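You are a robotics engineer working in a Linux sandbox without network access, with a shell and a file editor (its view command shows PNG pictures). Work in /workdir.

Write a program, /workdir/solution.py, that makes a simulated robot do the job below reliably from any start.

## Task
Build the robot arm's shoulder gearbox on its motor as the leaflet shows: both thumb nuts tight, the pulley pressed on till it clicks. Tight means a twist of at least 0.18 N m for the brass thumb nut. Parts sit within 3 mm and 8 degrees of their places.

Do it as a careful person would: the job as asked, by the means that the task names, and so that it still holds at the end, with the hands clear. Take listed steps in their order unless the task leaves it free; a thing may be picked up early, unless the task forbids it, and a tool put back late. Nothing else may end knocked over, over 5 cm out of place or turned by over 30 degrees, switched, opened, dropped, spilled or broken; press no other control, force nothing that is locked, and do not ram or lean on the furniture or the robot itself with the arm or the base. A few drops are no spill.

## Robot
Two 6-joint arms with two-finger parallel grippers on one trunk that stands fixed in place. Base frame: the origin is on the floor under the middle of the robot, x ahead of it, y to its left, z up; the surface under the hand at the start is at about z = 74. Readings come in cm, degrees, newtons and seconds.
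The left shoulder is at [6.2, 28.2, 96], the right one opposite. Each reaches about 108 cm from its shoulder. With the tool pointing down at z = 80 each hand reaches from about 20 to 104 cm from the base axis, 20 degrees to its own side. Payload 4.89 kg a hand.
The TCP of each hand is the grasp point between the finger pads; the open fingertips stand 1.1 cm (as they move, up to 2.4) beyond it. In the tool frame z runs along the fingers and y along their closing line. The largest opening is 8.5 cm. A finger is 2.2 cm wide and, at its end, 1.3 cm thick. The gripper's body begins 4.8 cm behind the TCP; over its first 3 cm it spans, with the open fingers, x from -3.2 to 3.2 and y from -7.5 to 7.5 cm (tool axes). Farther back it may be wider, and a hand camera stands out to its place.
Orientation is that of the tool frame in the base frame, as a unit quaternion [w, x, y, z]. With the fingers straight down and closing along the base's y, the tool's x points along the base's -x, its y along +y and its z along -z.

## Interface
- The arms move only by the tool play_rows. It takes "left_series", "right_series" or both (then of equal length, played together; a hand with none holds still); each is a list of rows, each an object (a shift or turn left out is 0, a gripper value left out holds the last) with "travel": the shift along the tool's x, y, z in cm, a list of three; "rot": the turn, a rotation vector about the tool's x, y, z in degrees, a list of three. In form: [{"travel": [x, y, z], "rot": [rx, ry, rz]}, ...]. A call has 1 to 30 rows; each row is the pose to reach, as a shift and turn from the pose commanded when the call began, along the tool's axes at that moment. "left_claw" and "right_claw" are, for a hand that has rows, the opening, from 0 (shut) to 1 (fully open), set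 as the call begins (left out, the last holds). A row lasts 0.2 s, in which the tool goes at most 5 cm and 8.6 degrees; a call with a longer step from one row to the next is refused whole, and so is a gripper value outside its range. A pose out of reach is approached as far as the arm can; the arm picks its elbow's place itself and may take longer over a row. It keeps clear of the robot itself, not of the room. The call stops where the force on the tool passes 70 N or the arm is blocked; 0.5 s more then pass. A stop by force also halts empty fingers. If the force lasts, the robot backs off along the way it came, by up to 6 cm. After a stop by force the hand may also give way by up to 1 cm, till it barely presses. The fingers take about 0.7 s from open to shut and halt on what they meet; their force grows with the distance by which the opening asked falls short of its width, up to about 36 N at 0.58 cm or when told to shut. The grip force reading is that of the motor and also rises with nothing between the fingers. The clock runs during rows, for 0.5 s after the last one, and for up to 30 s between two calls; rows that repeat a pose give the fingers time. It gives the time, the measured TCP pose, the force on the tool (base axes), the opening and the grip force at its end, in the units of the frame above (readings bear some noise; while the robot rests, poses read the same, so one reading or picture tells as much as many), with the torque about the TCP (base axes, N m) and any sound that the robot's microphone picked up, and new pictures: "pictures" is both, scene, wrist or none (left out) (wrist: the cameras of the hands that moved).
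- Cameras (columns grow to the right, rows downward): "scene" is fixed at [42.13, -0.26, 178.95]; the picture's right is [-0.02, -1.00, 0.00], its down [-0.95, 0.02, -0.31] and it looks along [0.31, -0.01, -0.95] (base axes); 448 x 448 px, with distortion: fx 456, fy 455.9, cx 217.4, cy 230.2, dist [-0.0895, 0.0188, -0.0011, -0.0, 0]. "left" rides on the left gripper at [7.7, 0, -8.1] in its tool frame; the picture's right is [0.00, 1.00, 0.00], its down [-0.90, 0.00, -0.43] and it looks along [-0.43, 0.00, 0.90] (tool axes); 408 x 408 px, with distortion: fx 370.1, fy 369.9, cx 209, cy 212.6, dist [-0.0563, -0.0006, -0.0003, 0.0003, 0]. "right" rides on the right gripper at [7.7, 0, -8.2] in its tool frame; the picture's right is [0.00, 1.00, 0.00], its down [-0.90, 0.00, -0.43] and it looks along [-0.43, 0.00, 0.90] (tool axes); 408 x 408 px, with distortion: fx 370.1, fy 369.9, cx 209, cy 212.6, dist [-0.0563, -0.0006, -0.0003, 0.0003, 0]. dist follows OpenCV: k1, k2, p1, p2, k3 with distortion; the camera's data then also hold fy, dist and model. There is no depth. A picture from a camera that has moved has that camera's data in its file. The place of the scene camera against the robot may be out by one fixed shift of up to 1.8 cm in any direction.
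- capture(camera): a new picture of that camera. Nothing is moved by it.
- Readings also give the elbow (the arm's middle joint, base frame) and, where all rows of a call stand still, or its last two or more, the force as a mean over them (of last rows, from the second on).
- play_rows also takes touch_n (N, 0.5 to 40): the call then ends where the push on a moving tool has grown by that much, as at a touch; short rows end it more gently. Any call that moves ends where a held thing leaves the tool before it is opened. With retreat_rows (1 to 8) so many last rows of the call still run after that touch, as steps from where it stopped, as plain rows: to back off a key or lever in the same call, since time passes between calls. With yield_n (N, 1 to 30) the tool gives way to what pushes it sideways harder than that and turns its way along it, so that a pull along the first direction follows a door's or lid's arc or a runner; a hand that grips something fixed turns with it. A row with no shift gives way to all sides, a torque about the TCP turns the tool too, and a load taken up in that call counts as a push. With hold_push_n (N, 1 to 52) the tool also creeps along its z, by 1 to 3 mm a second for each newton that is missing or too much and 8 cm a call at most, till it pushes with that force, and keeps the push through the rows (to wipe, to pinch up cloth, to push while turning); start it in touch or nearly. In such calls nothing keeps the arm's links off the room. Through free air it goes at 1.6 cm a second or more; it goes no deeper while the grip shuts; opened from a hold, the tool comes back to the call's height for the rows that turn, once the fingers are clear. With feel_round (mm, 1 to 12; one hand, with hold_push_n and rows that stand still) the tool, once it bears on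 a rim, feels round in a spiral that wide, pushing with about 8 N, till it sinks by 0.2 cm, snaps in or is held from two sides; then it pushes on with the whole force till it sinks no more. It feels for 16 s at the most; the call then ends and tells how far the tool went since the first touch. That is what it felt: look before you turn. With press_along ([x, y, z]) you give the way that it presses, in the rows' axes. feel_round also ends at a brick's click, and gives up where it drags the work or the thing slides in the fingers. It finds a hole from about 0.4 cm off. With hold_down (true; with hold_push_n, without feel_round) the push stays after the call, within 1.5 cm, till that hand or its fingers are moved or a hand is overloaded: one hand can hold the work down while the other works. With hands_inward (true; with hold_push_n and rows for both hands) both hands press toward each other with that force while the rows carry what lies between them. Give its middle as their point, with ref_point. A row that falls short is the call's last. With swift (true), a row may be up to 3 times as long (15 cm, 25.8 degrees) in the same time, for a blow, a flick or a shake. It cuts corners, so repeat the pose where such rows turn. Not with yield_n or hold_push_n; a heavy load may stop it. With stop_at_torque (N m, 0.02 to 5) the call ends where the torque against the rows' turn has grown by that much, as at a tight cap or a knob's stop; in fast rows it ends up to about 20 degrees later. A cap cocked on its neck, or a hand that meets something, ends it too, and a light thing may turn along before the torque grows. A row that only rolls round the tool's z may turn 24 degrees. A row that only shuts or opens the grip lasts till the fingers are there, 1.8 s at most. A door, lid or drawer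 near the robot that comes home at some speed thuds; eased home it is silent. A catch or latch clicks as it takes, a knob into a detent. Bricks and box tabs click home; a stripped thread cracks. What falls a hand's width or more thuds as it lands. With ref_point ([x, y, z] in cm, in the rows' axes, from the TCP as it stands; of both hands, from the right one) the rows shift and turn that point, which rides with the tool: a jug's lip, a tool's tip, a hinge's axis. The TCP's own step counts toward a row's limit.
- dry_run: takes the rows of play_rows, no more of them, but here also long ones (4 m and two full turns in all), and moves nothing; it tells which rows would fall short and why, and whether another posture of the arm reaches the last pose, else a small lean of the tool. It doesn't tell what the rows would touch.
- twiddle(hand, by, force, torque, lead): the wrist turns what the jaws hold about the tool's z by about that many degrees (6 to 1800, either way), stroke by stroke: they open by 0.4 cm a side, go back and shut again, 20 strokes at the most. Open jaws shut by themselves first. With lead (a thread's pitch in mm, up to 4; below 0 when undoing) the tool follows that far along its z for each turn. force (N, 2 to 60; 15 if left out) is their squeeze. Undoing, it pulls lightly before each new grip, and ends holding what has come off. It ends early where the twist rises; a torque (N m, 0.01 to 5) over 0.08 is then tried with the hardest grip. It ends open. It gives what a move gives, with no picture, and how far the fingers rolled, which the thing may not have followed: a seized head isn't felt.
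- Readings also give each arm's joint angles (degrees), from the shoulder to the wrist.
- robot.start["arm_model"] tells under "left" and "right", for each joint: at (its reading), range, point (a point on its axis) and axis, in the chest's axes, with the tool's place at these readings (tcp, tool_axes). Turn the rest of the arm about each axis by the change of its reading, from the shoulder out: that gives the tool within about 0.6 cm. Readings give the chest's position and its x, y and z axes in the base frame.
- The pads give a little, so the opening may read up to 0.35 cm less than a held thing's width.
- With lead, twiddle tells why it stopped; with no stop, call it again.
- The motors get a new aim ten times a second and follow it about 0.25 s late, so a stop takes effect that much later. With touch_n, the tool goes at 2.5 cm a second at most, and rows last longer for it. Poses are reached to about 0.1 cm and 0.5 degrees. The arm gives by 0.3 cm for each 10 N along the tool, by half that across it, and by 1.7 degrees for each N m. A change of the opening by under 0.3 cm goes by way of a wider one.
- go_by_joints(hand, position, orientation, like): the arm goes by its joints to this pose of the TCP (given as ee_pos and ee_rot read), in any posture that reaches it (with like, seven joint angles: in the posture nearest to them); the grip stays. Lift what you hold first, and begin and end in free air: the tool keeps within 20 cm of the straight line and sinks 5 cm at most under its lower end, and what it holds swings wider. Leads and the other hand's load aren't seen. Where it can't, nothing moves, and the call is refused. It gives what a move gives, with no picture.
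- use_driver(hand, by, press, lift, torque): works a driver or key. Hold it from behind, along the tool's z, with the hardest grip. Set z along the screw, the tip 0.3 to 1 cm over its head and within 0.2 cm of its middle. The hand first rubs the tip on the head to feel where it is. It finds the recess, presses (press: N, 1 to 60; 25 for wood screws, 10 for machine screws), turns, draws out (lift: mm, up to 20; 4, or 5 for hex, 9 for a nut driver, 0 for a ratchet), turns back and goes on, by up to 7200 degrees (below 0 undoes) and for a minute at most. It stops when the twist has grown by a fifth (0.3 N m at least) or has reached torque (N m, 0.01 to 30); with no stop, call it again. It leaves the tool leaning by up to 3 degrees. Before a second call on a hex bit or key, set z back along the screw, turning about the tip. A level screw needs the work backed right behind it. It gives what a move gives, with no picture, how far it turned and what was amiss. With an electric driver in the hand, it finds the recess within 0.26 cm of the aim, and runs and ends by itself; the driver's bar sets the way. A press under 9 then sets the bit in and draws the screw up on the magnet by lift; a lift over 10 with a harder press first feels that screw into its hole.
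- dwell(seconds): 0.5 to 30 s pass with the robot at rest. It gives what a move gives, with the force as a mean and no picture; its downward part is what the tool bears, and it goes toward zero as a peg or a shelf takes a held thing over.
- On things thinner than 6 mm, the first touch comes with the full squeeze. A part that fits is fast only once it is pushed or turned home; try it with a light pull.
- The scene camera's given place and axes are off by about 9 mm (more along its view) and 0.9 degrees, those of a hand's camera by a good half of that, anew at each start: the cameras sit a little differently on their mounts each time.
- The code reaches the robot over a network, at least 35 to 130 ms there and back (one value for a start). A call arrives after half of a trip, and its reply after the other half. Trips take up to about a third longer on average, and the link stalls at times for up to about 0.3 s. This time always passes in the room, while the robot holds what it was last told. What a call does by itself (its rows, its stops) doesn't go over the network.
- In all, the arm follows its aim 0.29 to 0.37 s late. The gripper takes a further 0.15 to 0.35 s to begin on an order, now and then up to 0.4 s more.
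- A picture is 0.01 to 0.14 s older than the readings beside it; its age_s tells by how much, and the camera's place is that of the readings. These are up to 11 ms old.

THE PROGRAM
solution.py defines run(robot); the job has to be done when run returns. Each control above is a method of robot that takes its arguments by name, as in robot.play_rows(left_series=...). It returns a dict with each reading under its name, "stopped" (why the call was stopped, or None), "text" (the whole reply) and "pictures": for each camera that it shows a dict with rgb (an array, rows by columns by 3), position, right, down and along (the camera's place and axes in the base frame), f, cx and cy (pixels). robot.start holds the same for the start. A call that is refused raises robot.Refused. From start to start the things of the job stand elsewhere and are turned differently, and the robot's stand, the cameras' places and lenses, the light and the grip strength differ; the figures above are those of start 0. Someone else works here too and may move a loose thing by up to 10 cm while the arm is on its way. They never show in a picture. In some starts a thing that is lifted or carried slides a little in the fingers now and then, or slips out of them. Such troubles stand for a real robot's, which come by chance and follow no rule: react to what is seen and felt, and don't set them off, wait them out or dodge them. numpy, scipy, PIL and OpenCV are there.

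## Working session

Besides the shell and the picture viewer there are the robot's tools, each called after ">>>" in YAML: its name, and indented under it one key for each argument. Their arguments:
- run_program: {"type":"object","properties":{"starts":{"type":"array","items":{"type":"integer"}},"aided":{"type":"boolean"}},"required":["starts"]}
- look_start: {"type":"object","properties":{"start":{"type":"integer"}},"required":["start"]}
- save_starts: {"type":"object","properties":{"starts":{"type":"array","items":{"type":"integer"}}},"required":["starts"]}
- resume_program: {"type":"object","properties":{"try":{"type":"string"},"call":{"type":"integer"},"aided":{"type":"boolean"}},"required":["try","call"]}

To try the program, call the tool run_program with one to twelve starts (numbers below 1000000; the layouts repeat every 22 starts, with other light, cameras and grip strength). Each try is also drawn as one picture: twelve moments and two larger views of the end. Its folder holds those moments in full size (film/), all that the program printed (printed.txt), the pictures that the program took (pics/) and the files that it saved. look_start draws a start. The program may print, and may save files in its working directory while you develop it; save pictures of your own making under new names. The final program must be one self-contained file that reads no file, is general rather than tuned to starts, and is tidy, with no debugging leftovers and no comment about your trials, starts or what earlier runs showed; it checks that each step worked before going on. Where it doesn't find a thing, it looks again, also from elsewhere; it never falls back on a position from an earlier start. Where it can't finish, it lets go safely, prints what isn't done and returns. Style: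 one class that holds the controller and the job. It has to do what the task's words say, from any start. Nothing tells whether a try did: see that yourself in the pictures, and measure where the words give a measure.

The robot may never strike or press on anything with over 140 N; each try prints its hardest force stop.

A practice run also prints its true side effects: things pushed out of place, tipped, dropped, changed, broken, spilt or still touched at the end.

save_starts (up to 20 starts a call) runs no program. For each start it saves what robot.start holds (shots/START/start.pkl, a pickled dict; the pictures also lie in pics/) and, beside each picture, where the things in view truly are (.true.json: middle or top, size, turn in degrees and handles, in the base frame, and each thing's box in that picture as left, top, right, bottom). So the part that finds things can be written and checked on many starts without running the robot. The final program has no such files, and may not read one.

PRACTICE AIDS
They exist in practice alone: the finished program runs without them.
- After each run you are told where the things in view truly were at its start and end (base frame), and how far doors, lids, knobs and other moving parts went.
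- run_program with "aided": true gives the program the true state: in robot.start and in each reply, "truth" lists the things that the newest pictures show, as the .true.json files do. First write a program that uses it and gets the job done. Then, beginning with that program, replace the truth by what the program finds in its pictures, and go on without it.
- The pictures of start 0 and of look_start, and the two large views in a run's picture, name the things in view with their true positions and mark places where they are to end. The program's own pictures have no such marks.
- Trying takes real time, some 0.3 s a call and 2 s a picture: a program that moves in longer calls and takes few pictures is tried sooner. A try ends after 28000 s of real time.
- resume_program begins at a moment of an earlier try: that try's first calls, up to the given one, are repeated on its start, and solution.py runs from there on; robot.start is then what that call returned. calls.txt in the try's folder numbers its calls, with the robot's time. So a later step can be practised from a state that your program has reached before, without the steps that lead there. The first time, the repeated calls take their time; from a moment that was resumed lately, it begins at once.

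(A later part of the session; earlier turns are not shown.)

>>> run_program:
  starts: [0,1,2,3,7,9,14,15]

```text
start 0: the program ran to its end; ended at 1346 s after 690 calls; force stops 0; side effects: none; picture: runs/020_start0/film.png
truly, at the start (base frame, cm): steel bearing middle [95.7, 7.8, 74.6], turned 27.0 degrees; steel bearing middle [71.4, 14.0, 74.6], turned -114.0 degrees; orange lobed disc middle [84.0, -4.2, 74.6], turned 109.0 degrees; steel ring pin middle [72.8, 19.0, 75.7], turned -64.0 degrees; steel ring pin middle [84.5, -14.3, 75.7], turned 155.0 degrees; steel ring pin middle [82.1, 24.3, 75.7], turned 122.0 degrees; steel ring pin middle [89.9, 9.6, 75.7], turned 145.0 degrees; steel ring pin middle [88.6, 23.8, 75.7], turned 51.0 degrees; steel ring pin middle [66.1, -14.5, 75.7], turned -22.0 degrees; steel ring pin middle [65.7, 11.6, 75.7], turned -71.0 degrees; teal output rotor middle [76.8, 45.8, 76.8], turned 6.0 degrees; white gearbox cover middle [97.1, 36.3, 74.8], turned 15.0 degrees; brass thumb nut middle [64.9, -20.8, 74.7], turned 109.0 degrees; brass thumb nut middle [68.7, 6.2, 74.7], turned -94.0 degrees; white timing pulley middle [93.4, -11.1, 74.9], turned -168.0 degrees; shoulder motor middle [81.0, 10.0, 79.3], turned -90.0 degrees
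truly, at the end (base frame, cm): steel ring pin middle [77.9, 10.7, 81.1], turned 175.0 degrees; white gearbox cover middle [80.9, 10.0, 83.7], turned 90.0 degrees; brass thumb nut middle [81.0, 15.8, 84.1], turned 123.0 degrees; brass thumb nut middle [81.0, 4.2, 84.1], turned -130.0 degrees; white timing pulley middle [81.0, 10.0, 86.1], turned -151.0 degrees

start 1: the program ran to its end; ended at 1725 s after 834 calls; force stops 0; side effects: none; picture: runs/020_start1/film.png
truly, at the start (base frame, cm): steel bearing middle [90.7, 24.0, 74.6], turned -66.0 degrees; steel bearing middle [66.4, -6.9, 74.6], turned -164.0 degrees; orange lobed disc middle [95.0, 13.7, 74.6], turned -56.0 degrees; steel ring pin middle [93.0, -15.7, 75.7], turned -38.0 degrees; steel ring pin middle [89.8, -20.8, 75.7], turned 92.0 degrees; steel ring pin middle [78.4, -34.3, 75.7], turned 5.0 degrees; steel ring pin middle [81.2, -12.1, 75.7], turned 175.0 degrees; steel ring pin middle [98.0, 0.1, 75.7], turned -87.0 degrees; steel ring pin middle [85.6, -13.7, 75.7], turned -79.0 degrees; steel ring pin middle [74.1, -31.5, 74.6], turned -2.0 degrees; teal output rotor middle [64.4, 8.5, 76.8], turned 11.0 degrees; white gearbox cover middle [86.3, 35.8, 74.8], turned -6.0 degrees; brass thumb nut middle [69.4, 1.1, 74.7], turned -44.0 degrees; brass thumb nut middle [98.1, -25.8, 74.7], turned -136.0 degrees; white timing pulley middle [93.5, -9.8, 74.9], turned 111.0 degrees; shoulder motor middle [81.0, 0.0, 79.3], turned -90.0 degrees
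truly, at the end (base frame, cm): steel bearing middle [81.0, 0.0, 84.4], turned -90.0 degrees; steel ring pin middle [77.9, 0.8, 81.1], turned -76.0 degrees; teal output rotor middle [81.0, 0.0, 83.5], turned 31.0 degrees; white gearbox cover middle [81.0, 0.0, 83.7], turned -91.0 degrees; brass thumb nut middle [81.0, -5.8, 84.1], turned -87.0 degrees; brass thumb nut middle [81.0, 5.8, 84.1], turned -131.0 degrees; white timing pulley middle [81.0, 0.0, 86.1], turned 91.0 degrees

start 2: the program ran to its end; ended at 1517 s after 745 calls; force stops 0; side effects: none; picture: runs/020_start2/film.png
truly, at the start (base frame, cm): steel bearing middle [93.2, 27.1, 74.6], turned 91.0 degrees; steel bearing middle [73.7, 32.6, 74.6], turned 52.0 degrees; orange lobed disc middle [76.1, 9.5, 74.6], turned 170.0 degrees; steel ring pin middle [88.0, 29.9, 75.7], turned 156.0 degrees; steel ring pin middle [70.3, 11.4, 75.7], turned -68.0 degrees; steel ring pin middle [69.2, -7.4, 75.7], turned 100.0 degrees; steel ring pin middle [84.0, 2.6, 75.7], turned -72.0 degrees; steel ring pin middle [85.1, -15.0, 75.7], turned -87.0 degrees; steel ring pin middle [99.7, 10.9, 75.7], turned -79.0 degrees; steel ring pin middle [69.2, 4.9, 75.7], turned 141.0 degrees; teal output rotor middle [81.8, 37.3, 76.8], turned 145.0 degrees; white gearbox cover middle [95.4, 40.1, 74.8], turned -92.0 degrees; brass thumb nut middle [96.7, -15.2, 74.7], turned -50.0 degrees; brass thumb nut middle [79.6, 28.4, 74.7], turned 60.0 degrees; white timing pulley middle [98.2, 1.7, 74.9], turned -38.0 degrees; shoulder motor middle [86.0, 15.0, 79.3], turned -90.0 degrees
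truly, at the end (base frame, cm): white gearbox cover middle [85.9, 15.0, 83.7], turned -90.0 degrees; brass thumb nut middle [86.0, 20.8, 84.1], turned -51.0 degrees; brass thumb nut middle [85.9, 9.2, 84.1], turned 34.0 degrees; white timing pulley middle [85.9, 15.0, 86.1], turned -90.0 degrees

start 3: the program ran to its end; ended at 824 s after 512 calls; force stops 0; side effects: none; picture: runs/020_start3/film.png
truly, at the start (base frame, cm): steel bearing middle [84.6, -4.3, 74.6], turned -96.0 degrees; steel bearing middle [88.6, 24.0, 74.6], turned -107.0 degrees; orange lobed disc middle [91.5, 8.7, 74.6], turned 32.0 degrees; steel ring pin middle [62.0, 2.3, 75.7], turned -4.0 degrees; steel ring pin middle [78.6, -10.0, 75.7], turned 71.0 degrees; steel ring pin middle [89.2, -12.3, 75.7], turned -138.0 degrees; steel ring pin middle [69.9, 6.0, 75.7], turned -13.0 degrees; steel ring pin middle [89.8, -5.0, 75.7], turned -78.0 degrees; steel ring pin middle [90.5, 17.8, 75.7], turned 175.0 degrees; steel ring pin middle [68.3, -1.8, 75.7], turned 89.0 degrees; teal output rotor middle [88.0, 29.7, 76.8], turned -73.0 degrees; white gearbox cover middle [72.6, 32.4, 74.8], turned 67.0 degrees; brass thumb nut middle [65.7, 10.5, 74.7], turned -156.0 degrees; brass thumb nut middle [63.7, -21.3, 74.7], turned -31.0 degrees; white timing pulley middle [90.4, -19.8, 74.9], turned -16.0 degrees
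truly, at the end (base frame, cm): steel bearing middle [91.2, 1.3, 74.6], turned -87.0 degrees; steel bearing middle [81.0, 9.8, 81.0], turned -131.0 degrees; orange lobed disc middle [81.0, 9.7, 81.0], turned -29.0 degrees; steel ring pin middle [62.0, 2.3, 75.7], turned -4.0 degrees; steel ring pin middle [83.5, 8.0, 81.1], turned 101.0 degrees; steel ring pin middle [77.9, 10.7, 81.1], turned -119.0 degrees; steel ring pin middle [81.0, 6.8, 81.1], turned -83.0 degrees; steel ring pin middle [84.1, 10.7, 81.1], turned -154.0 degrees; steel ring pin middle [82.4, 12.9, 81.1], turned 106.0 degrees; steel ring pin middle [79.6, 12.9, 81.1], turned 139.0 degrees; teal output rotor middle [88.0, 29.7, 76.8], turned -73.0 degrees; white gearbox cover middle [72.6, 32.4, 74.8], turned 67.0 degrees; brass thumb nut middle [65.7, 10.5, 74.7], turned -156.0 degrees; brass thumb nut middle [63.7, -21.3, 74.7], turned -31.0 degrees; white timing pulley middle [90.4, -19.8, 74.9], turned -16.0 degrees; leaflet middle [108.9, -1.7, 87.3], turned -97.0 degrees

start 7: the program ran to its end; ended at 1418 s after 712 calls; force stops 0; side effects: none; picture: runs/020_start7/film.png
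truly, at the start (base frame, cm): steel bearing middle [72.4, 19.6, 74.6], turned 160.0 degrees; steel bearing middle [74.2, 29.6, 74.6], turned -142.0 degrees; orange lobed disc middle [81.5, 39.0, 74.6], turned -14.0 degrees; steel ring pin middle [86.5, -10.8, 75.7], turned -62.0 degrees; steel ring pin middle [72.3, -17.3, 75.7], turned -48.0 degrees; steel ring pin middle [78.5, 22.2, 75.7], turned 13.0 degrees; steel ring pin middle [68.9, -10.3, 75.7], turned -156.0 degrees; steel ring pin middle [85.4, -3.9, 75.7], turned 77.0 degrees; steel ring pin middle [86.6, 25.0, 75.7], turned 21.0 degrees; steel ring pin middle [82.2, 25.8, 75.7], turned -175.0 degrees; teal output rotor middle [70.9, 9.3, 76.8], turned -93.0 degrees; white gearbox cover middle [106.7, 37.1, 74.8], turned -9.0 degrees; brass thumb nut middle [72.6, 2.0, 74.7], turned 82.0 degrees; brass thumb nut middle [99.7, 5.4, 74.7], turned 114.0 degrees; white timing pulley middle [100.2, -7.8, 74.9], turned 168.0 degrees
truly, at the end (base frame, cm): steel ring pin middle [83.5, 8.0, 81.1], turned -66.0 degrees; steel ring pin middle [82.9, 10.7, 81.1], turned -13.0 degrees; white gearbox cover middle [86.0, 10.1, 83.7], turned -90.0 degrees; brass thumb nut middle [86.0, 4.2, 84.1], turned 47.0 degrees; brass thumb nut middle [86.0, 15.8, 84.1], turned 149.0 degrees; white timing pulley middle [86.0, 10.0, 86.1], turned -152.0 degrees

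start 9: the program ran to its end; ended at 847 s after 526 calls; force stops 0; side effects: none; picture: runs/020_start9/film.png
truly, at the start (base frame, cm): steel bearing middle [73.8, 34.3, 74.6], turned 73.0 degrees; steel bearing middle [69.2, 26.3, 74.6], turned 97.0 degrees; orange lobed disc middle [91.6, 29.2, 74.6], turned 171.0 degrees; steel ring pin middle [67.0, -1.5, 75.7], turned 62.0 degrees; steel ring pin middle [81.5, -16.9, 75.7], turned 121.0 degrees; steel ring pin middle [87.1, -1.7, 75.7], turned 99.0 degrees; steel ring pin middle [76.6, 2.1, 74.8], turned -94.0 degrees; steel ring pin middle [76.7, 11.9, 75.7], turned 24.0 degrees; steel ring pin middle [73.4, 2.1, 75.7], turned 130.0 degrees; steel ring pin middle [87.4, -11.1, 75.7], turned 95.0 degrees; teal output rotor middle [71.2, 16.5, 76.8], turned 41.0 degrees; white gearbox cover middle [86.7, 44.2, 74.8], turned 49.0 degrees; brass thumb nut middle [98.4, 20.7, 74.7], turned -155.0 degrees; brass thumb nut middle [98.5, 9.4, 74.7], turned -62.0 degrees; white timing pulley middle [72.1, -7.1, 74.9], turned -168.0 degrees; shoulder motor middle [86.0, 15.0, 79.3], turned -90.0 degrees
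truly, at the end (base frame, cm): steel bearing middle [73.8, 34.3, 74.6], turned 73.0 degrees; steel bearing middle [86.0, 14.7, 81.0], turned 5.0 degrees; orange lobed disc middle [86.0, 14.7, 81.0], turned 89.0 degrees; steel ring pin middle [67.0, -1.5, 75.7], turned 62.0 degrees; steel ring pin middle [88.5, 13.0, 81.1], turned 156.0 degrees; steel ring pin middle [84.6, 17.9, 81.1], turned 150.0 degrees; steel ring pin middle [82.9, 15.7, 81.1], turned -131.0 degrees; steel ring pin middle [87.4, 17.9, 81.1], turned -46.0 degrees; steel ring pin middle [86.0, 11.8, 81.1], turned -120.0 degrees; steel ring pin middle [89.1, 15.7, 81.1], turned 60.0 degrees; teal output rotor middle [71.2, 16.5, 76.8], turned 41.0 degrees; white gearbox cover middle [86.7, 44.2, 74.8], turned 49.0 degrees; brass thumb nut middle [98.4, 20.7, 74.7], turned -155.0 degrees; brass thumb nut middle [98.5, 9.4, 74.7], turned -62.0 degrees; white timing pulley middle [72.1, -7.1, 74.9], turned -168.0 degrees; leaflet middle [117.0, 26.2, 87.3], turned -83.0 degrees

start 14: the program ran to its end; ended at 1462 s after 714 calls; force stops 0; side effects: none; picture: runs/020_start14/film.png
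truly, at the start (base frame, cm): steel bearing middle [92.8, 27.9, 74.6], turned -59.0 degrees; steel bearing middle [101.9, -9.7, 74.6], turned -158.0 degrees; orange lobed disc middle [72.5, -13.1, 74.6], turned 96.0 degrees; steel ring pin middle [97.6, -10.1, 75.7], turned -89.0 degrees; steel ring pin middle [86.4, -28.7, 75.7], turned -154.0 degrees; steel ring pin middle [72.5, -4.2, 75.7], turned 38.0 degrees; steel ring pin middle [77.9, -11.5, 75.7], turned -108.0 degrees; steel ring pin middle [72.8, -0.5, 75.7], turned -26.0 degrees; steel ring pin middle [89.2, -35.1, 75.7], turned -23.0 degrees; steel ring pin middle [89.8, -19.9, 75.7], turned 73.0 degrees; teal output rotor middle [72.1, 15.2, 76.8], turned 102.0 degrees; white gearbox cover middle [84.0, 13.5, 74.8], turned 60.0 degrees; brass thumb nut middle [72.6, -38.3, 74.7], turned -51.0 degrees; brass thumb nut middle [71.2, -32.8, 74.7], turned -96.0 degrees; white timing pulley middle [91.2, -27.3, 74.9], turned 78.0 degrees
truly, at the end (base frame, cm): steel bearing middle [86.0, -5.0, 84.4], turned -146.0 degrees; steel ring pin middle [82.9, -4.3, 81.1], turned 48.0 degrees; teal output rotor middle [86.0, -5.0, 83.5], turned 89.0 degrees; white gearbox cover middle [86.0, -5.0, 83.7], turned 90.0 degrees; brass thumb nut middle [86.0, -10.8, 84.1], turned -57.0 degrees; brass thumb nut middle [86.0, 0.8, 84.1], turned -78.0 degrees; white timing pulley middle [86.0, -5.0, 86.1], turned 89.0 degrees

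start 15: the program ran to its end; ended at 1464 s after 712 calls; force stops 0; side effects: gb pulley is still touched; picture: runs/020_start15/film.png
truly, at the start (base frame, cm): steel bearing middle [72.5, -11.2, 74.6], turned 68.0 degrees; steel bearing middle [75.0, 8.2, 74.6], turned -106.0 degrees; orange lobed disc middle [79.0, 32.7, 74.6], turned -64.0 degrees; steel ring pin middle [71.8, -2.5, 75.7], turned -109.0 degrees; steel ring pin middle [70.6, -6.4, 75.7], turned 50.0 degrees; steel ring pin middle [89.5, -10.6, 75.7], turned -177.0 degrees; steel ring pin middle [68.8, -12.2, 75.7], turned -89.0 degrees; steel ring pin middle [99.1, 10.7, 75.7], turned -12.0 degrees; steel ring pin middle [95.0, -16.7, 75.7], turned -36.0 degrees; steel ring pin middle [83.2, -29.0, 75.7], turned 10.0 degrees; teal output rotor middle [74.6, 14.5, 76.8], turned 76.0 degrees; white gearbox cover middle [94.6, 23.3, 74.8], turned -98.0 degrees; brass thumb nut middle [91.8, -26.3, 74.7], turned -166.0 degrees; brass thumb nut middle [89.1, -16.0, 74.7], turned 1.0 degrees; white timing pulley middle [109.3, -16.8, 74.9], turned -45.0 degrees; shoulder motor middle [86.0, 5.0, 79.3], turned -90.0 degrees
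truly, at the end (base frame, cm): steel bearing middle [86.0, 5.0, 84.4], turned 30.0 degrees; steel ring pin middle [82.9, 5.7, 81.1], turned -127.0 degrees; steel ring pin middle [83.5, 3.0, 81.1], turned -81.0 degrees; teal output rotor middle [86.0, 5.0, 83.5], turned 86.0 degrees; white gearbox cover middle [86.1, 5.0, 83.7], turned -90.0 degrees; brass thumb nut middle [86.0, 10.8, 84.1], turned -164.0 degrees; brass thumb nut middle [86.0, -0.8, 84.1], turned 0.0 degrees; white timing pulley middle [52.0, 56.2, 98.7], turned 79.0 degrees
```

```bash
cd /workdir/runs; sort -k3 -n /tmp/mem.txt | grep Mem | tail -2; grep load /tmp/mem.txt | tail -40 | awk '{print $(NF-2)}' | tr '\n' ' '; echo; cut -c1-330 020_start0/out.txt
```

```text
Mem:            3987        2483        1317          13         414        1503
Mem:            3987        2487        1321          13         405        1499
0.17, 0.41, 0.30, 0.21, 0.15, 0.19, 0.13, 0.10, 0.07, 0.05, 0.03, 0.16, 0.11, 0.08, 0.06, 0.04, 0.11, 0.08, 0.05, 0.04, 0.03, 0.09, 0.12, 0.09, 0.13, 0.09, 0.06, 0.05, 0.03, 0.02, 0.02, 0.01, 0.01, 0.00, 0.00, 0.07, 0.05, 0.03, 0.02, 0.02, 
spot 1.0 [80.84  9.68 80.4 ]
plate 0.25 [81.4  10.08 80.4 ] 14.0
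shine [ 50.  46.  60.  52.  57. 121.  57.] [ 14.  65. 117. 168. 220. 271. 323.]
motor namespace(place=array([81.007,  9.994, 80.39 ]), yaw=np.float64(-89.8268250812713)) 0.307
stock set() [('cover', [97.1, 36.3], 0.96), ('pulley', [93.5, -11.1], 0.84), ('disc', [84.0, -4.2], 0.83), ('rotor', [76.7, 45.7], 0.82), ('nut', [68.6, 6.1], 0.91), ('nut', [64.8, -20.7], 0.87), ('bearing', [71.4, 14.1], 0.93), ('bearing', [95.7, 7.8], 0.91), ('pin', [65.7, 11.7], 0.99), ('pin', [72.8, 19.0], 0.99), ('pin', [88
fetch bearing namespace(hands=['left'], lean=0.0) [71.407 14.097 73.99 ] left 0 [-10.   0.   0.] 1.151 129.7
locate 82 [71.407 14.097 73.99 ] namespace(kind='bearing', place=array([71.344, 14.049, 73.99 ]), yaw=np.float64(-1.3051779259843968e-10), score=np.float32(0.9445557), share=np.float64(0.8888888888888888))
gripped 88 bearing 1.94 [ 0.001 -0.062  2.95 ] [-0.1  0.   0.5]
in hand 89 bearing [ 0.051 -0.01  -0.   ] 0.681 0.694 0.0 1.94
in hand 94 bearing [-0.031  0.032  0.   ] 0.574 0.556 0.0 1.94
lowered 103 bearing [ 0.026  0.024 -0.01 ] [-2.6  3.5  7.8] [-90.     -0.243   0.081] 58.0
inspect 108 bearing [0.004 0.059 0.   ] -0.0 0.984 1.0
fetch disc namespace(hands=['left'], lean=0.0) [84.007 -4.203 73.99 ] left 0 [-40.   0.   0.] 2.119 182.1
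locate 112 [84.007 -4.203 73.99 ] namespace(kind='disc', place=array([84.015, -4.236, 73.99 ]), yaw=np.float64(18.881628344607805), score=np.float32(0.76604664), share=np.float64(0.9166666666666666))
gripped 118 disc 5.08 [ 0.083 -0.04   2.47 ] [ 0.1 -0.3 -0.2]
in hand 119 disc [ 0.034 -0.012  0.   ] 0.375 0.72 0.064 5.08
in hand 124 disc [ 0.037 -0.003 -0.   ] 0.332 0.625 0.044 5.08
   #132 t=214.8 play_rows l {'touch_n': 8.0} pos=[81.08, 9.61, 82.86] F=[0.4, 0.4, 1.6] T=[-0.02, 0.0, -0.05] w=5.08 | stopped in row 3 (left hand): TOUCH
lowered 132 disc [0.038 0.    0.   ] [0.4 0.4 1.6] [-59.902   0.172   0.298] 57.8
inspect 137 disc [ 0.032 -0.024  0.   ] 0.301 0.617 0.798
fetch pin namespace(hands=['left', 'right'], lean=0.0) [72.757 19.047 73.99 ] left 0 [-10.   0.   0.] 3.425 220.2
locate 141 [72.757 19.047 73.99 ] namespace(kind='pin', place=array([72.755, 18.989, 73.99 ]), yaw=np.float64(4.973082164236403e-10), score=np.float32(0.9999145), share=np.float64(1.0))
gripped 147 pin 1.19 [-0.032  0.066  4.8  ] [ 0.4  0.5 -0.3]
in hand 148 pin [ 0.007 -0.004  0.   ] 0.749 0.438 0.0 1.19
in hand 153 pin [-0.518 -0.008  0.001] 0.269 0.281 0.0 1.19
   #162 t=255.8 play_rows l {'touch_n': 8.0} pos=[80.99, 6.81, 84.2] F=[-0.3, -0.1, 1.5] T=[0.01, 0.0, 0.0] w=1.19 | stopped in row 3 (left hand): TOUCH
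lowered 162 pin [-0.006  0.017  0.01 ] [-0.3 -0.1  1.5] [-89.999   0.405   0.243] 54.0
inspect 167 pin [0.036 0.064 0.   ] 0.0 1.0 0.906
fetch pin namespace(hands=['left'], lean=0.0) [89.857  9.597 73.99 ] left 0 [-10.   0.   0.] 2.801 261.6
locate 171 [89.857  9.597 73.99 ] namespace(kind='pin', place=array([89.898,  9.648, 73.99 ]), yaw=np.float64(-1.0757429920006656e-10), score=np.float32(0.9997167), share=np.float64(1.0))
new namespace(kind='pin', place=array([100.698,  21.198,  73.99 ]), yaw=np.float64(0.0), score=np.float32(0.82245284))
gripped 177 pin 1.18 [-0.035 -0.087  4.81 ] [1.8 0.5 0.5]
in hand 178 pin [-0.027 -0.038  0.   ] 0.888 0.375 0.0 1.18
in hand 183 pin [ 0.883 -0.044  0.004] 0.061 0.281 0.0 1.18
lowered 192 pin [ 0.047 -0.002 -0.02 ] [-1.4  0.7  7.6] [-80.022  -0.088   0.074] 57.3
inspect 197 pin [0.052 0.018 0.   ] 0.0 1.0 0.75
fetch pin namespace(hands=['left'], lean=0.0) [88.657 23.847 73.99 ] left 0 [0. 0. 0.] 4.307 303.2
locate 201 [88.657 23.847 73.99 ] namespace(kind='pin', place=array([88.582, 23.821, 73.99 ]), yaw=np.float64(8.353790802689041e-13), score=np.float32(0.99986744), share=np.float64(1.0))
gripped 207 pin 1.2 [0.008 0.034 4.69 ] [0.1 0.  0. ]
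in hand 208 pin [-0.021 -0.112 -0.001] 0.82 0.25 -0.0 1.2
in hand 213 pin [ 0.003 -0.096 -0.001] 0.445 0.312 -0.0 1.2
   #222 t=337.5 play_rows l {'touch_n': 8.0} pos=[79.59, 12.82, 84.13] F=[0.0, 0.6, 0.2] T=[0.01, -0.01, -0.02] w=1.2 | stopped in row 3 (left hand): TOUCH
lowered 222 pin [0.001 0.002 0.05 ] [0.  0.6 0.2] [-20.037  -0.106   0.717] 64.6
inspect 227 pin [0.001 0.04  0.   ] -0.0 1.0 0.906
fetch pin namespace(hands=['left'], lean=0.0) [65.707 11.697 73.99 ] left 0 [-20.   0.   0.] 5.967 342.8
locate 231 [65.707 11.697 73.99 ] namespace(kind='pin', place=array([65.706, 11.614, 73.99 ]), yaw=np.float64(-2.8542554810228218e-11), score=np.float32(1.0), share=np.float64(1.0))
gripped 237 pin 1.2 [-0.037 -0.037  4.85 ] [-0.2  0.7  0.7]
in hand 238 pin [ 0.025  0.027 -0.   ] 0.865 0.438 0.0 1.2
in hand 243 pin [-0.006 -0.01   0.   ] 0.456 0.312 0.0 1.2
lowered 252 pin [-0.019  0.014  0.03 ] [-2.   0.4  7.1] [-0.686 -0.347 -0.456] 49.2
inspect 257 pin [-0.016  0.02   0.   ] 0.0 1.0 0.906
fetch pin namespace(hands=['left'], lean=0.0) [82.057 24.297 73.99 ] left 0 [20.  0.  0.] 1.333 381.6
locate 261 [82.057 24.297 73.99 ] namespace(kind='pin', place=array([82.042, 24.245, 73.99 ]), yaw=np.float64(8.259046998316341e-11), score=np.float32(1.0), share=np.float64(1.0))
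gripped 267 pin 1.16 [ 0.022 -0.051  4.99 ] [0.1 0.  0. ]
in hand 268 pin [-0.004 -0.003 -0.   ] 0.722 0.281 -0.0 1.16
in hand 273 pin [-0.01  -0.049 -0.001] 0.042 0.438 0.0 1.16
lowered 282 pin [0.015 0.005 0.   ] [1.1 1.  7.1] [-80.184  -0.203   0.471] 50.4
inspect 287 pin [0.053 0.014 0.   ] 0.0 1.0 0.906
fetch pin namespace(hands=['left', 'right'], lean=0.0) [ 84.457 -14.253  73.99 ] right 0 [10.  0.  0.] 5.967 422.3
locate 292 [ 84.457 -14.253  73.99 ] namespace(kind='pin', place=array([ 84.475, -14.306,  73.99 ]), yaw=np.float64(7.475568646604652e-10), score=np.float32(0.999697), share=np.float64(1.0))
gripped 298 pin 1.2 [-0.024 -0.06   4.82 ] [ 0.5  0.  -0.5]
in hand 299 pin [-0.062  0.063 -0.   ] 0.984 0.406 0.0 1.2
in hand 304 pin [-0.872  0.038 -0.006] 0.692 0.219 0.0 1.2
lowered 313 pin [-0.031  0.021 -0.02 ] [-0.5  2.1  5. ] [29.656 -0.391  0.134] 30.3
inspect 318 pin [-0.026 -0.012  0.   ] -0.0 1.0 1.0
fetch pin namespace(hands=['left', 'right'], lean=0.0) [ 66.007 -14.553  73.99 ] right 0 [10.  0.  0.] 5.967 470.8
locate 322 [ 66.007 -14.553  73.99 ] namespace(kind='pin', place=array([ 66.061, -14.512,  73.99 ]), yaw=np.float64(-4.463605506643289e-10), score=np.float32(0.99964535), share=np.float64(1.0))
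gripped 328 pin 1.2 [ 0.066 -0.04   4.78 ] [-0.5 -0.1  0.6]
in hand 329 pin [-0.08   0.072  0.   ] 0.994 0.375 0.0 1.2
in hand 334 pin [-0.759 -0.249 -0.001] 0.589 0.312 -0.0 1.2
lowered 343 pin [ 0.003  0.015 -0.01 ] [-0.8  2.5  6.7] [-49.798   0.256   0.007] 34.3
inspect 348 pin [-0.038 -0.032  0.   ] 0.0 1.0 0.906
inspect 350 disc [-0.004  0.047  0.   ] -0.724 0.57 0.714
fetch rotor namespace(hands=['left'], lean=0.0) [76.657 45.747 73.99 ] left 0 [10.  0.  0.] 6.117 511.9
locate 355 [76.657 45.747 73.99 ] namespace(kind='rotor', place=array([76.78 , 45.791, 73.99 ]), yaw=np.float64(1.2072244663785323e-09), score=np.float32(0.8775911), share=np.float64(0.8958333333333334))
gripped 361 rotor 1.23 [0.025 0.044 4.98 ] [ 0.2  0.  -0.3]
in hand 362 rotor [ 0.343  0.006 -0.001] 0.489 0.458 -0.0 1.23
drive pins 368 26.25 1.236
in hand 373 rotor [ 0.364  0.02  -0.005] 0.475 0.438 0.0 1.23
   #381 t=564.3 play_rows l {'touch_n': 8.0} pos=[81.08, 10.05, 85.78] F=[-0.2, -0.1, -0.3] T=[-0.02, -0.01, 0.02] w=1.23 | stopped in row 3 (left hand): TOUCH
lowered 381 rotor [ 0.042 -0.013 -0.039] [-0.2 -0.1 -0.3] [-27.292  -0.328  -0.864] 57.3
inspect 386 rotor [0.004 0.005 0.   ] -0.0 0.885 0.75
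fetch cover namespace(hands=['left'], lean=0.0) [97.057 36.297 73.99 ] left 0 [-0.  0.  0.] 4.444 569.6
locate 390 [97.057 36.297 73.99 ] namespace(kind='cover', place=array([97.081, 36.315, 73.99 ]), yaw=np.float64(14.806423989220145), score=np.float32(0.995078), share=np.float64(1.0))
gripped 396 cover 3.29 [-0.068  0.053  3.05 ] [ 0.6  0.  -0.5]
in hand 397 cover [ 0.05   0.024 -0.   ] 0.84 0.525 0.196 3.29
in hand 402 cover [ 0.061  0.044 -0.   ] 0.773 0.487 0.22 3.29
   #414 t=609.6 play_rows l {'touch_n': 8.0} pos=[80.92, 9.91, 85.89] F=[0.4, 1.0, -0.4] T=[0.02, -0.02, -0.01] w=3.29 | stopped in row 3 (left hand): TOUCH
lowered 414 cover [-0.054 -0.029  0.05 ] [ 0.4  1.  -0.4] [75.709  0.12  -0.342] 57.6
inspect 419 cover [-0.085 -0.078  0.   ] 90.06 0.86 0.8
fetch nut namespace(hands=['left', 'right'], lean=0.0) [68.557  6.147 73.99 ] left 0 [-20.   0.   0.] 3.75 614.8
locate 423 [68.557  6.147 73.99 ] namespace(kind='nut', place=array([68.71 ,  6.175, 73.99 ]), yaw=np.float64(-3.403703835398094e-10), score=np.float32(0.9964397), share=np.float64(1.0))
gripped 429 nut 2.74 [ 0.033 -0.04   2.85 ] [0.1 0.4 0.4]
in hand 430 nut [ 0.06  -0.018 -0.   ] 0.957 0.479 0.0 2.74
in hand 435 nut [ 0.292  0.069 -0.001] 0.905 0.146 -0.0 2.74
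   #440 t=645.1 play_rows l {'touch_n': 6.0} pos=[81.03, 4.14, 86.96] F=[-0.5, 1.3, -1.0] T=[0.0, 0.03, -0.01] w=2.74 | stopped in row 3 (left hand): TOUCH
lowered 440 nut [-0.005 -0.013  0.02 ] [-0.5  1.3 -1. ] [-30.129  -0.072   0.613] 48.6
   #441 t=711.1 twiddle l {'hand': 'left', 'by': 1440, 'lead': 1.25, 'torque': 0.3} pos=[81.03, 4.17, 86.69] F=[-0.2, -0.3, 0.0] T=[-0.01, -0.01, 0.01] w=4.12 | fingers rolled: 1040.0 strokes: 7
nut at [ 0.089 -0.014  0.451] [-169.901    1.027    0.091]
   #442 t=774.9 twiddle l {'hand': 'left', 'by': 1440, 'lead': 1.25, 'torque': 0.3} pos=[80.95, 4.22, 86.36] F=[1.0, -0.2, 0.0] T=[0.02, 0.0, 0.02] w=4.12 | fingers rolled: 900.0 strokes: 6
nut at [-0.004 -0.005  0.121] [-169.555    0.612    0.861]
   #443 t=810.8 twiddle l {'hand': 'left', 'by': 1440, 'lead': 1.25, 'torque': 0.3} pos=[80.99, 4.21, 86.25] F=[0.1, -0.1, -0.5] T=[0.01, -0.02, -0.02] w=4.12 | fingers rolled: 228.0 strokes: 4 stopped: the twist at the wrist rose to the torque asked for
nut at [-0.021 -0.002  0.01 ] [ 4.131 -0.904 -0.377]
inspect 448 nut [-0.07 -0.03  0.  ] 0.0 1.0 0.917
fetch nut namespace(hands=['left'], lean=0.0) [ 64.807 -20.703  73.99 ] left 0 [-40.   0.   0.] 1.817 816.4
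locate 452 [ 64.807 -20.703  73.99 ] namespace(kind='nut', place=array([ 64.924, -20.781,  73.99 ]), yaw=np.float64(8.849876673289118e-10), score=np.float32(0.99805963), share=np.float64(1.0))
gripped 458 nut 2.8 [-0.092 -0.065  2.84 ] [1.1 0.2 0.9]
in hand 459 nut [ 0.014 -0.004 -0.   ] 0.958 0.5 0.0 2.8
in hand 464 nut [ 0.018 -0.005 -0.   ] 0.927 0.479 -0.0 2.8
   #470 t=846.3 play_rows l {'touch_n': 6.0} pos=[80.89, 15.8, 86.93] F=[1.3, -0.5, 0.3] T=[0.0, -0.01, 0.0] w=2.8 | stopped in row 3 (left hand): TOUCH
lowered 470 nut [-0.019  0.    -0.   ] [ 1.3 -0.5  0.3] [ 0.229  0.229 -0.114] 62.4
   #471 t=911.3 twiddle l {'hand': 'left', 'by': 1440, 'lead': 1.25, 'torque': 0.3} pos=[80.96, 15.82, 86.78] F=[0.3, 0.2, -0.6] T=[-0.01, -0.04, 0.0] w=4.17 | fingers rolled: 1060.0 strokes: 7
nut at [-0.116 -0.035  0.55 ] [-159.965   -0.212    0.544]
   #472 t=975.2 twiddle l {'hand': 'left', 'by': 1440, 'lead': 1.25, 'torque': 0.3} pos=[80.94, 15.77, 86.63] F=[0.4, -0.7, 0.1] T=[0.02, -0.03, 0.01] w=4.16 | fingers rolled: 900.0 strokes: 6
nut at [-0.121 -0.075  0.4  ] [-160.547    0.148    0.49 ]
   #473 t=1010.7 twiddle l {'hand': 'left', 'by': 1440, 'lead': 1.25, 'torque': 0.3} pos=[80.97, 15.82, 86.63] F=[0.1, 0.5, -0.2] T=[0.0, 0.0, 0.02] w=4.24 | fingers rolled: 228.0 strokes: 4 stopped: the twist at the wrist rose to the torque asked for
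nut at [0.056 0.021 0.399] [15.983  0.42  -0.52 ]
inspect 478 nut [-0.033 -0.001  0.   ] -0.0 0.998 0.938
fetch bearing namespace(hands=['left'], lean=0.0) [95.707  7.797 73.99 ] left 1 [-40. -20.  -0.] 1.194 1015.9
locate 482 [95.707  7.797 73.99 ] namespace(kind='bearing', place=array([95.661,  7.844, 73.99 ]), yaw=np.float64(3.842532963234047e-10), score=np.float32(0.98341656), share=np.float64(1.0))
gripped 490 bearing 1.95 [0.704 0.01  2.956] [ 0.7 -1.3 -0.3]
   #498 t=1043.9 play_rows l {'touch_n': 3.0} pos=[92.91, 15.28, 76.97] F=[-0.9, 0.1, 0.4] T=[0.01, -0.03, 0.0] w=1.95 | stopped in row 3 (left hand): TOUCH
set down 498 bearing [93.007 14.997 73.99 ] [ 0.035 -0.026 -0.04 ] [-70.317 -19.731   0.382]
fetch bearing namespace(hands=['left'], lean=0.0) [93.042 14.971 73.99 ] left 0 [-30.   0.   0.] 2.092 1047.5
locate 505 [93.042 14.971 73.99 ] namespace(kind='bearing', place=array([93.021, 14.93 , 73.99 ]), yaw=np.float64(3.9353581327775034e-10), score=np.float32(0.99022216), share=np.float64(1.0))
missed 0.0
MISHAP 512 the fingers missed the bearing
stock set() [('pulley', [93.5, -11.1], 0.87), ('bearing', [97.7, 21.0], 0.92)]
fetch bearing namespace(hands=['left'], lean=0.0) [97.657 20.997 73.99 ] left 1 [ -0. -10.   0.] 3.92 1102.7
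locate 540 [97.657 20.997 73.99 ] namespace(kind='bearing', place=array([97.657, 21.046, 73.99 ]), yaw=np.float64(-1.3328324310841473e-10), score=np.float32(0.9840389), share=np.float64(1.0))
gripped 548 bearing 1.97 [ 0.499 -0.018  3.05 ] [ 0.4 -0.1 -0.2]
   #556 t=1148.4 play_rows l {'touch_n': 3.0} pos=[92.89, 18.04, 77.1] F=[-0.2, 0.4, 1.7] T=[-0.01, 0.01, -0.02] w=1.97 | stopped in row 3 (left hand): TOUCH
set down 556 bearing [93.007 17.997 73.99 ] [-0.09   0.025  0.02 ] [-15.089  -9.86   -0.199]
fetch bearing namespace(hands=['left'], lean=0.0) [92.917 18.022 73.99 ] left 0 [-10.   0.   0.] 1.389 1152.0
locate 563 [92.917 18.022 73.99 ] namespace(kind='bearing', place=array([92.948, 18.044, 73.99 ]), yaw=np.float64(8.126080223985172e-11), score=np.float32(0.9906018), share=np.float64(1.0))
gripped 569 bearing 1.98 [-0.013 -0.071  2.85 ] [ 0.8  0.4 -1.1]
in hand 570 bearing [ 0.049 -0.007 -0.   ] 0.857 0.778 0.0 1.98
MISHAP 571 the hand has no room at the seat of the bearing
   #579 t=1180.5 play_rows l {'touch_n': 3.0} pos=[93.02, 15.02, 76.84] F=[-0.2, -0.2, 0.2] T=[0.0, 0.01, 0.0] w=1.98 | stopped in row 3 (left hand): TOUCH
set down 579 bearing [93.007 14.997 73.99 ] [0.033 0.028 0.   ] [-25.294  -0.062   0.249]
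fetch bearing namespace(hands=['left'], lean=0.0) [93.04  15.024 73.99 ] left 0 [-30.   0.   0.] 2.13 1184.1
locate 586 [93.04  15.024 73.99 ] namespace(kind='bearing', place=array([92.995, 14.978, 73.99 ]), yaw=np.float64(-3.024432587800826e-10), score=np.float32(0.98466885), share=np.float64(1.0))
gripped 592 bearing 2.02 [0.089 0.023 2.92 ] [-0.2  0.   0.8]
in hand 593 bearing [ 0.061 -0.018  0.   ] 0.835 0.75 0.0 2.02
in hand 598 bearing [ 0.038 -0.011  0.   ] 0.659 0.75 0.0 2.02
   #607 t=1218.0 play_rows l {'touch_n': 8.0} pos=[81.08, 9.96, 86.86] F=[0.0, 0.2, 0.2] T=[0.01, 0.01, -0.01] w=2.02 | stopped in row 3 (left hand): TOUCH
lowered 607 bearing [-0.05  -0.016  0.051] [0.  0.2 0.2] [-9.642  0.685 -0.058] 55.2
   #616 t=1229.0 play_rows l {'touch_n': 5.0} pos=[81.05, 9.98, 87.46] F=[0.5, -0.1, 1.8] T=[0.01, 0.04, -0.01] w=1.48 | stopped in row 3 (left hand): TOUCH
touch [ 0.043 -0.014  0.353] [ 0.5 -0.1  1.8]
   #617 t=1231.3 play_rows l {'hold_push_n': 12.0} pos=[81.04, 9.98, 87.43] F=[0.6, 0.5, 11.0] T=[-0.01, -0.01, -0.02] w=1.48 | 
bearing top 0.323
inspect 620 bearing [ 0.119 -0.043  0.   ] 0.0 0.607 0.639
fetch pulley namespace(hands=['left'], lean=0.0) [ 93.457 -11.103  73.99 ] right 3 [ 10. -10.  -0.] 4.023 1234.3
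locate 625 [ 93.457 -11.103  73.99 ] namespace(kind='pulley', place=array([ 93.454, -11.089,  73.99 ]), yaw=np.float64(12.529953950057708), score=np.float32(0.9920744), share=np.float64(0.9814814814814815))
gripped 633 pulley 4.22 [0.338 0.046 2.947] [0.  0.1 0.2]
   #641 t=1271.6 play_rows r {'touch_n': 3.0} pos=[67.35, 2.93, 76.94] F=[-0.5, 0.2, 0.8] T=[0.01, -0.01, 0.0] w=4.22 | stopped in row 3 (right hand): TOUCH
set down 641 pulley [67.507  2.997 73.99 ] [ 0.012  0.033 -0.01 ] [ 27.159 -10.324   0.222]
fetch pulley namespace(hands=['left'], lean=0.0) [67.519  3.029 73.99 ] left 0 [-20.   0.   0.] 3.837 1275.4
locate 649 [67.519  3.029 73.99 ] namespace(kind='pulley', place=array([67.504,  2.978, 73.99 ]), yaw=np.float64(30.022105644606775), score=np.float32(0.9681937), share=np.float64(0.9907407407407407))
gripped 655 pulley 4.15 [ 0.038 -0.141  2.819] [0.2 0.  0.2]
in hand 656 pulley [ 0.041 -0.017  0.   ] 0.645 0.611 0.399 4.15
in hand 661 pulley [ 0.036 -0.015 -0.   ] 0.282 0.389 0.326 4.15
   #665 t=1307.5 play_rows l {'touch_n': 8.0} pos=[81.22, 9.92, 89.15] F=[-0.5, 0.3, -0.7] T=[0.04, 0.03, 0.0] w=4.15 | 
   #666 t=1308.7 play_rows l {'touch_n': 8.0} pos=[81.08, 9.93, 88.62] F=[0.5, 0.1, -0.3] T=[-0.01, 0.0, 0.01] w=4.15 | 
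   #667 t=1310.0 play_rows l {'touch_n': 8.0} pos=[81.0, 9.92, 88.12] F=[1.2, 0.4, 0.8] T=[0.02, 0.02, -0.01] w=4.15 | 
   #668 t=1311.3 play_rows l {'touch_n': 8.0} pos=[81.06, 9.97, 87.99] F=[-2.5, 0.1, 5.7] T=[-0.01, 0.12, 0.02] w=4.15 | heard: snap
   #669 t=1312.7 play_rows l {'touch_n': 8.0} pos=[81.04, 9.95, 87.99] F=[0.1, -0.3, 1.3] T=[0.02, 0.0, 0.02] w=4.15 | stopped in row 3 (left hand): TOUCH
lowered 669 pulley [-0.011 -0.013  0.431] [ 0.1 -0.3  1.3] [-19.809   0.285   0.299] 55.1
   #670 t=1314.9 play_rows l {'hold_push_n': 15.0} pos=[81.05, 9.95, 87.99] F=[-2.2, 1.3, 15.1] T=[-0.01, 0.12, -0.02] w=4.15 | 
pulley at [ 0.005 -0.014  0.431] time: 1314.9
left_ee_pos: [81.05, 9.95, 87.99]
left_ee_rot: [-0.001, 0.172, 0.985, 0.003]
left_force: [-2.2, 1.3, 15.1]
left_mean force: [-2.12, 0.99, 13.17]
left_ft_torque: [-0.01, 0.12, -0.02]
left_grip_width: 4.15
left_grasp_force: 35.6
left_joint angles: [13.8, 50.8, 0.0, 55.0, 105.6, 90.4, -6.0]
left_elbow: [37.89, 33.18, 122.97]
right_ee_pos: [51.99, -55.66, 100.33]
right_ee_rot: [0.003, -0.003, 1.0, -0.002]
right_force: [0.2, -0.6, 0.0]
right_mean force: [0.12, -0.2, 0.21]
right_ft_torque: [0.01, -0.02, 0.03]
right_grip_width: 4.99
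right_grasp_force: 0.1
right_joint angles: [-32.8, -0.9, 0.0, 111.9, 111.4, 89.9, -33.1]
right_elbow: [5.96, -41.13, 138.39]
left joints allow a turn about the tool's z of: [170.0, -180.0]
chest position: [-0.05, 0.0, 95.99]
chest axes: [[1.0, 0.0, 0.0005], [0.0, 1.0, 0.0], [-0.0005, 0.0, 1.0]] ['stopped', 'text', 'time', 'left_ee_pos', 'left_ee_rot', 'left_force', 'left_mean force', 'left_ft_torque', 'left_grip_width', 'left_grasp_force', 'left_joint angles', 'left_elbow', 'right_ee_pos', 'right_ee_rot', 'right_force', 'right_mean force', 'right_ft
   #671 t=1317.2 play_rows l {'hold_push_n': 22.0} pos=[81.08, 9.95, 87.98] F=[-3.9, -0.2, 21.6] T=[-0.03, 0.14, 0.02] w=4.15 | 
pulley at [ 0.039 -0.02   0.421] time: 1317.2
left_ee_pos: [81.08, 9.95, 87.98]
left_ee_rot: [0.0, 0.172, 0.985, 0.002]
left_force: [-3.9, -0.2, 21.6]
left_mean force: [-3.46, 0.47, 20.77]
left_ft_torque: [-0.03, 0.14, 0.02]
left_grip_width: 4.15
left_grasp_force: 35.6
left_joint angles: [13.7, 50.7, 0.0, 55.2, 105.9, 90.2, -6.1]
left_elbow: [37.89, 33.18, 122.97]
right_ee_pos: [51.97, -55.66, 100.34]
right_ee_rot: [0.003, -0.003, 1.0, -0.002]
right_force: [0.4, 0.1, -0.2]
right_mean force: [-0.01, -0.07, -0.11]
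right_ft_torque: [0.01, -0.05, -0.01]
right_grip_width: 4.99
right_grasp_force: 0.1
right_joint angles: [-32.8, -0.9, 0.0, 111.9, 111.4, 89.9, -33.1]
right_elbow: [5.96, -41.13, 138.39]
left joints allow a turn about the tool's z of: [170.0, -180.0]
chest position: [-0.08, -0.01, 95.99]
chest axes: [[1.0, 0.0, 0.0007], [0.0, 1.0, 0.0001], [-0.0007, -0.0001, 1.0]] ['stopped', 'text', 'time', 'left_ee_pos', 'left_ee_rot', 'left_force', 'left_mean force', 'left_ft_torque', 'left_grip_width', 'left_grasp_force', 'left_joint angles', 'left_elbow', 'right_ee_pos', 'right_ee_rot', 'right_force', 'right_mean force', 'r
   #672 t=1319.5 play_rows l {'hold_push_n': 30.0} pos=[81.12, 9.93, 87.51] F=[-2.9, -1.1, 27.2] T=[-0.04, 0.13, 0.06] w=4.15 | 
pulley at [ 0.095 -0.049 -0.05 ] time: 1319.5
left_ee_pos: [81.12, 9.93, 87.51]
left_ee_rot: [0.003, 0.172, 0.985, 0.001]
left_force: [-2.9, -1.1, 27.2]
left_mean force: [-3.52, -0.15, 26.49]
left_ft_torque: [-0.04, 0.13, 0.06]
left_grip_width: 4.15
left_grasp_force: 35.5
left_joint angles: [13.7, 50.9, 0.0, 55.7, 106.9, 90.2, -6.1]
left_elbow: [38.12, 33.51, 123.0]
right_ee_pos: [51.92, -55.66, 100.35]
right_ee_rot: [0.003, -0.003, 1.0, -0.002]
right_force: [0.2, -0.1, -0.4]
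right_mean force: [-0.05, 0.2, -0.13]
right_ft_torque: [0.01, -0.02, -0.03]
right_grip_width: 4.99
right_grasp_force: 0.1
right_joint angles: [-32.8, -0.9, 0.0, 111.9, 111.4, 89.9, -33.1]
right_elbow: [5.96, -41.13, 138.39]
left joints allow a turn about the tool's z of: [170.0, -180.0]
chest position: [-0.09, -0.01, 95.99]
chest axes: [[1.0, 0.0, 0.0008], [0.0, 1.0, 0.0001], [-0.0008, -0.0001, 1.0]] ['stopped', 'text', 'time', 'left_ee_pos', 'left_ee_rot', 'left_force', 'left_mean force', 'left_ft_torque', 'left_grip_width', 'left_grasp_force', 'left_joint angles', 'left_elbow', 'right_ee_pos', 'right_ee_rot', 'right_force', 'right_mean force', 'r
   #673 t=1321.6 play_rows l {'left_claw': 0.5705882352941177} pos=[81.11, 9.93, 87.52] F=[-1.4, 0.2, 0.4] T=[-0.03, -0.04, -0.01] w=4.84 | 
   #674 t=1322.9 play_rows l {} pos=[81.12, 10.03, 87.93] F=[-0.3, 0.7, -0.5] T=[0.03, -0.04, -0.01] w=4.84 | 
   #675 t=1323.7 play_rows l {} pos=[81.11, 10.02, 89.49] F=[-0.3, -0.9, -0.2] T=[0.0, 0.05, -0.02] w=4.84 | 
   #676 t=1325.0 play_rows l {'left_claw': 0.18823529411764706} pos=[81.12, 10.04, 89.47] F=[0.2, -0.1, 0.0] T=[0.0, 0.0, 0.0] w=1.65 | 
   #677 t=1326.2 play_rows l {'touch_n': 5.0} pos=[81.08, 10.0, 89.45] F=[-0.3, -0.2, 0.5] T=[-0.04, 0.02, -0.04] w=1.65 | stopped in row 3 (left hand): TOUCH
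touch [0.073 0.006 0.492] [-0.3 -0.2  0.5]
   #678 t=1328.5 play_rows l {'hold_push_n': 30.0} pos=[81.12, 10.0, 89.39] F=[-6.5, 1.9, 28.7] T=[0.06, 0.32, 0.02] w=1.65 | 
   #679 t=1330.0 play_rows l {} pos=[81.09, 9.92, 90.66] F=[-1.0, 0.2, 0.0] T=[-0.01, 0.04, -0.01] w=1.65 | 
pulley top 0.432
   #680 t=1330.8 play_rows l {'left_claw': 0.18823529411764706} pos=[81.1, 9.92, 90.68] F=[0.2, -0.7, 0.8] T=[0.01, -0.01, -0.01] w=1.65 | 
   #681 t=1332.1 play_rows l {'touch_n': 5.0} pos=[80.97, 10.04, 90.24] F=[0.0, -0.4, -0.9] T=[0.0, 0.03, 0.0] w=1.65 | 
   #682 t=1333.4 play_rows l {'touch_n': 5.0} pos=[80.86, 10.05, 89.77] F=[1.0, 0.3, -0.3] T=[-0.03, 0.03, -0.01] w=1.65 | 
   #683 t=1334.6 play_rows l {'touch_n': 5.0} pos=[80.88, 10.04, 89.45] F=[-0.4, -0.6, 3.4] T=[-0.01, 0.0, 0.04] w=1.65 | 
   #684 t=1335.9 play_rows l {'touch_n': 5.0} pos=[80.93, 9.99, 89.46] F=[0.5, 0.1, 1.0] T=[-0.05, -0.01, 0.0] w=1.65 | stopped in row 3 (left hand): TOUCH
touch [-0.077 -0.004  0.502] [0.5 0.1 1. ]
   #685 t=1338.2 play_rows l {'hold_push_n': 45.0} pos=[80.96, 10.0, 89.4] F=[-8.6, 2.8, 45.2] T=[0.08, 0.48, -0.01] w=1.65 | 
   #686 t=1339.8 play_rows l {} pos=[80.87, 10.06, 90.23] F=[0.1, 0.5, -0.9] T=[-0.01, 0.04, 0.0] w=1.65 | 
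pulley top 0.442
inspect 688 pulley [ 0.232 -0.129  0.   ] 28.846 0.611 0.435
DONE 1346.2 690
```

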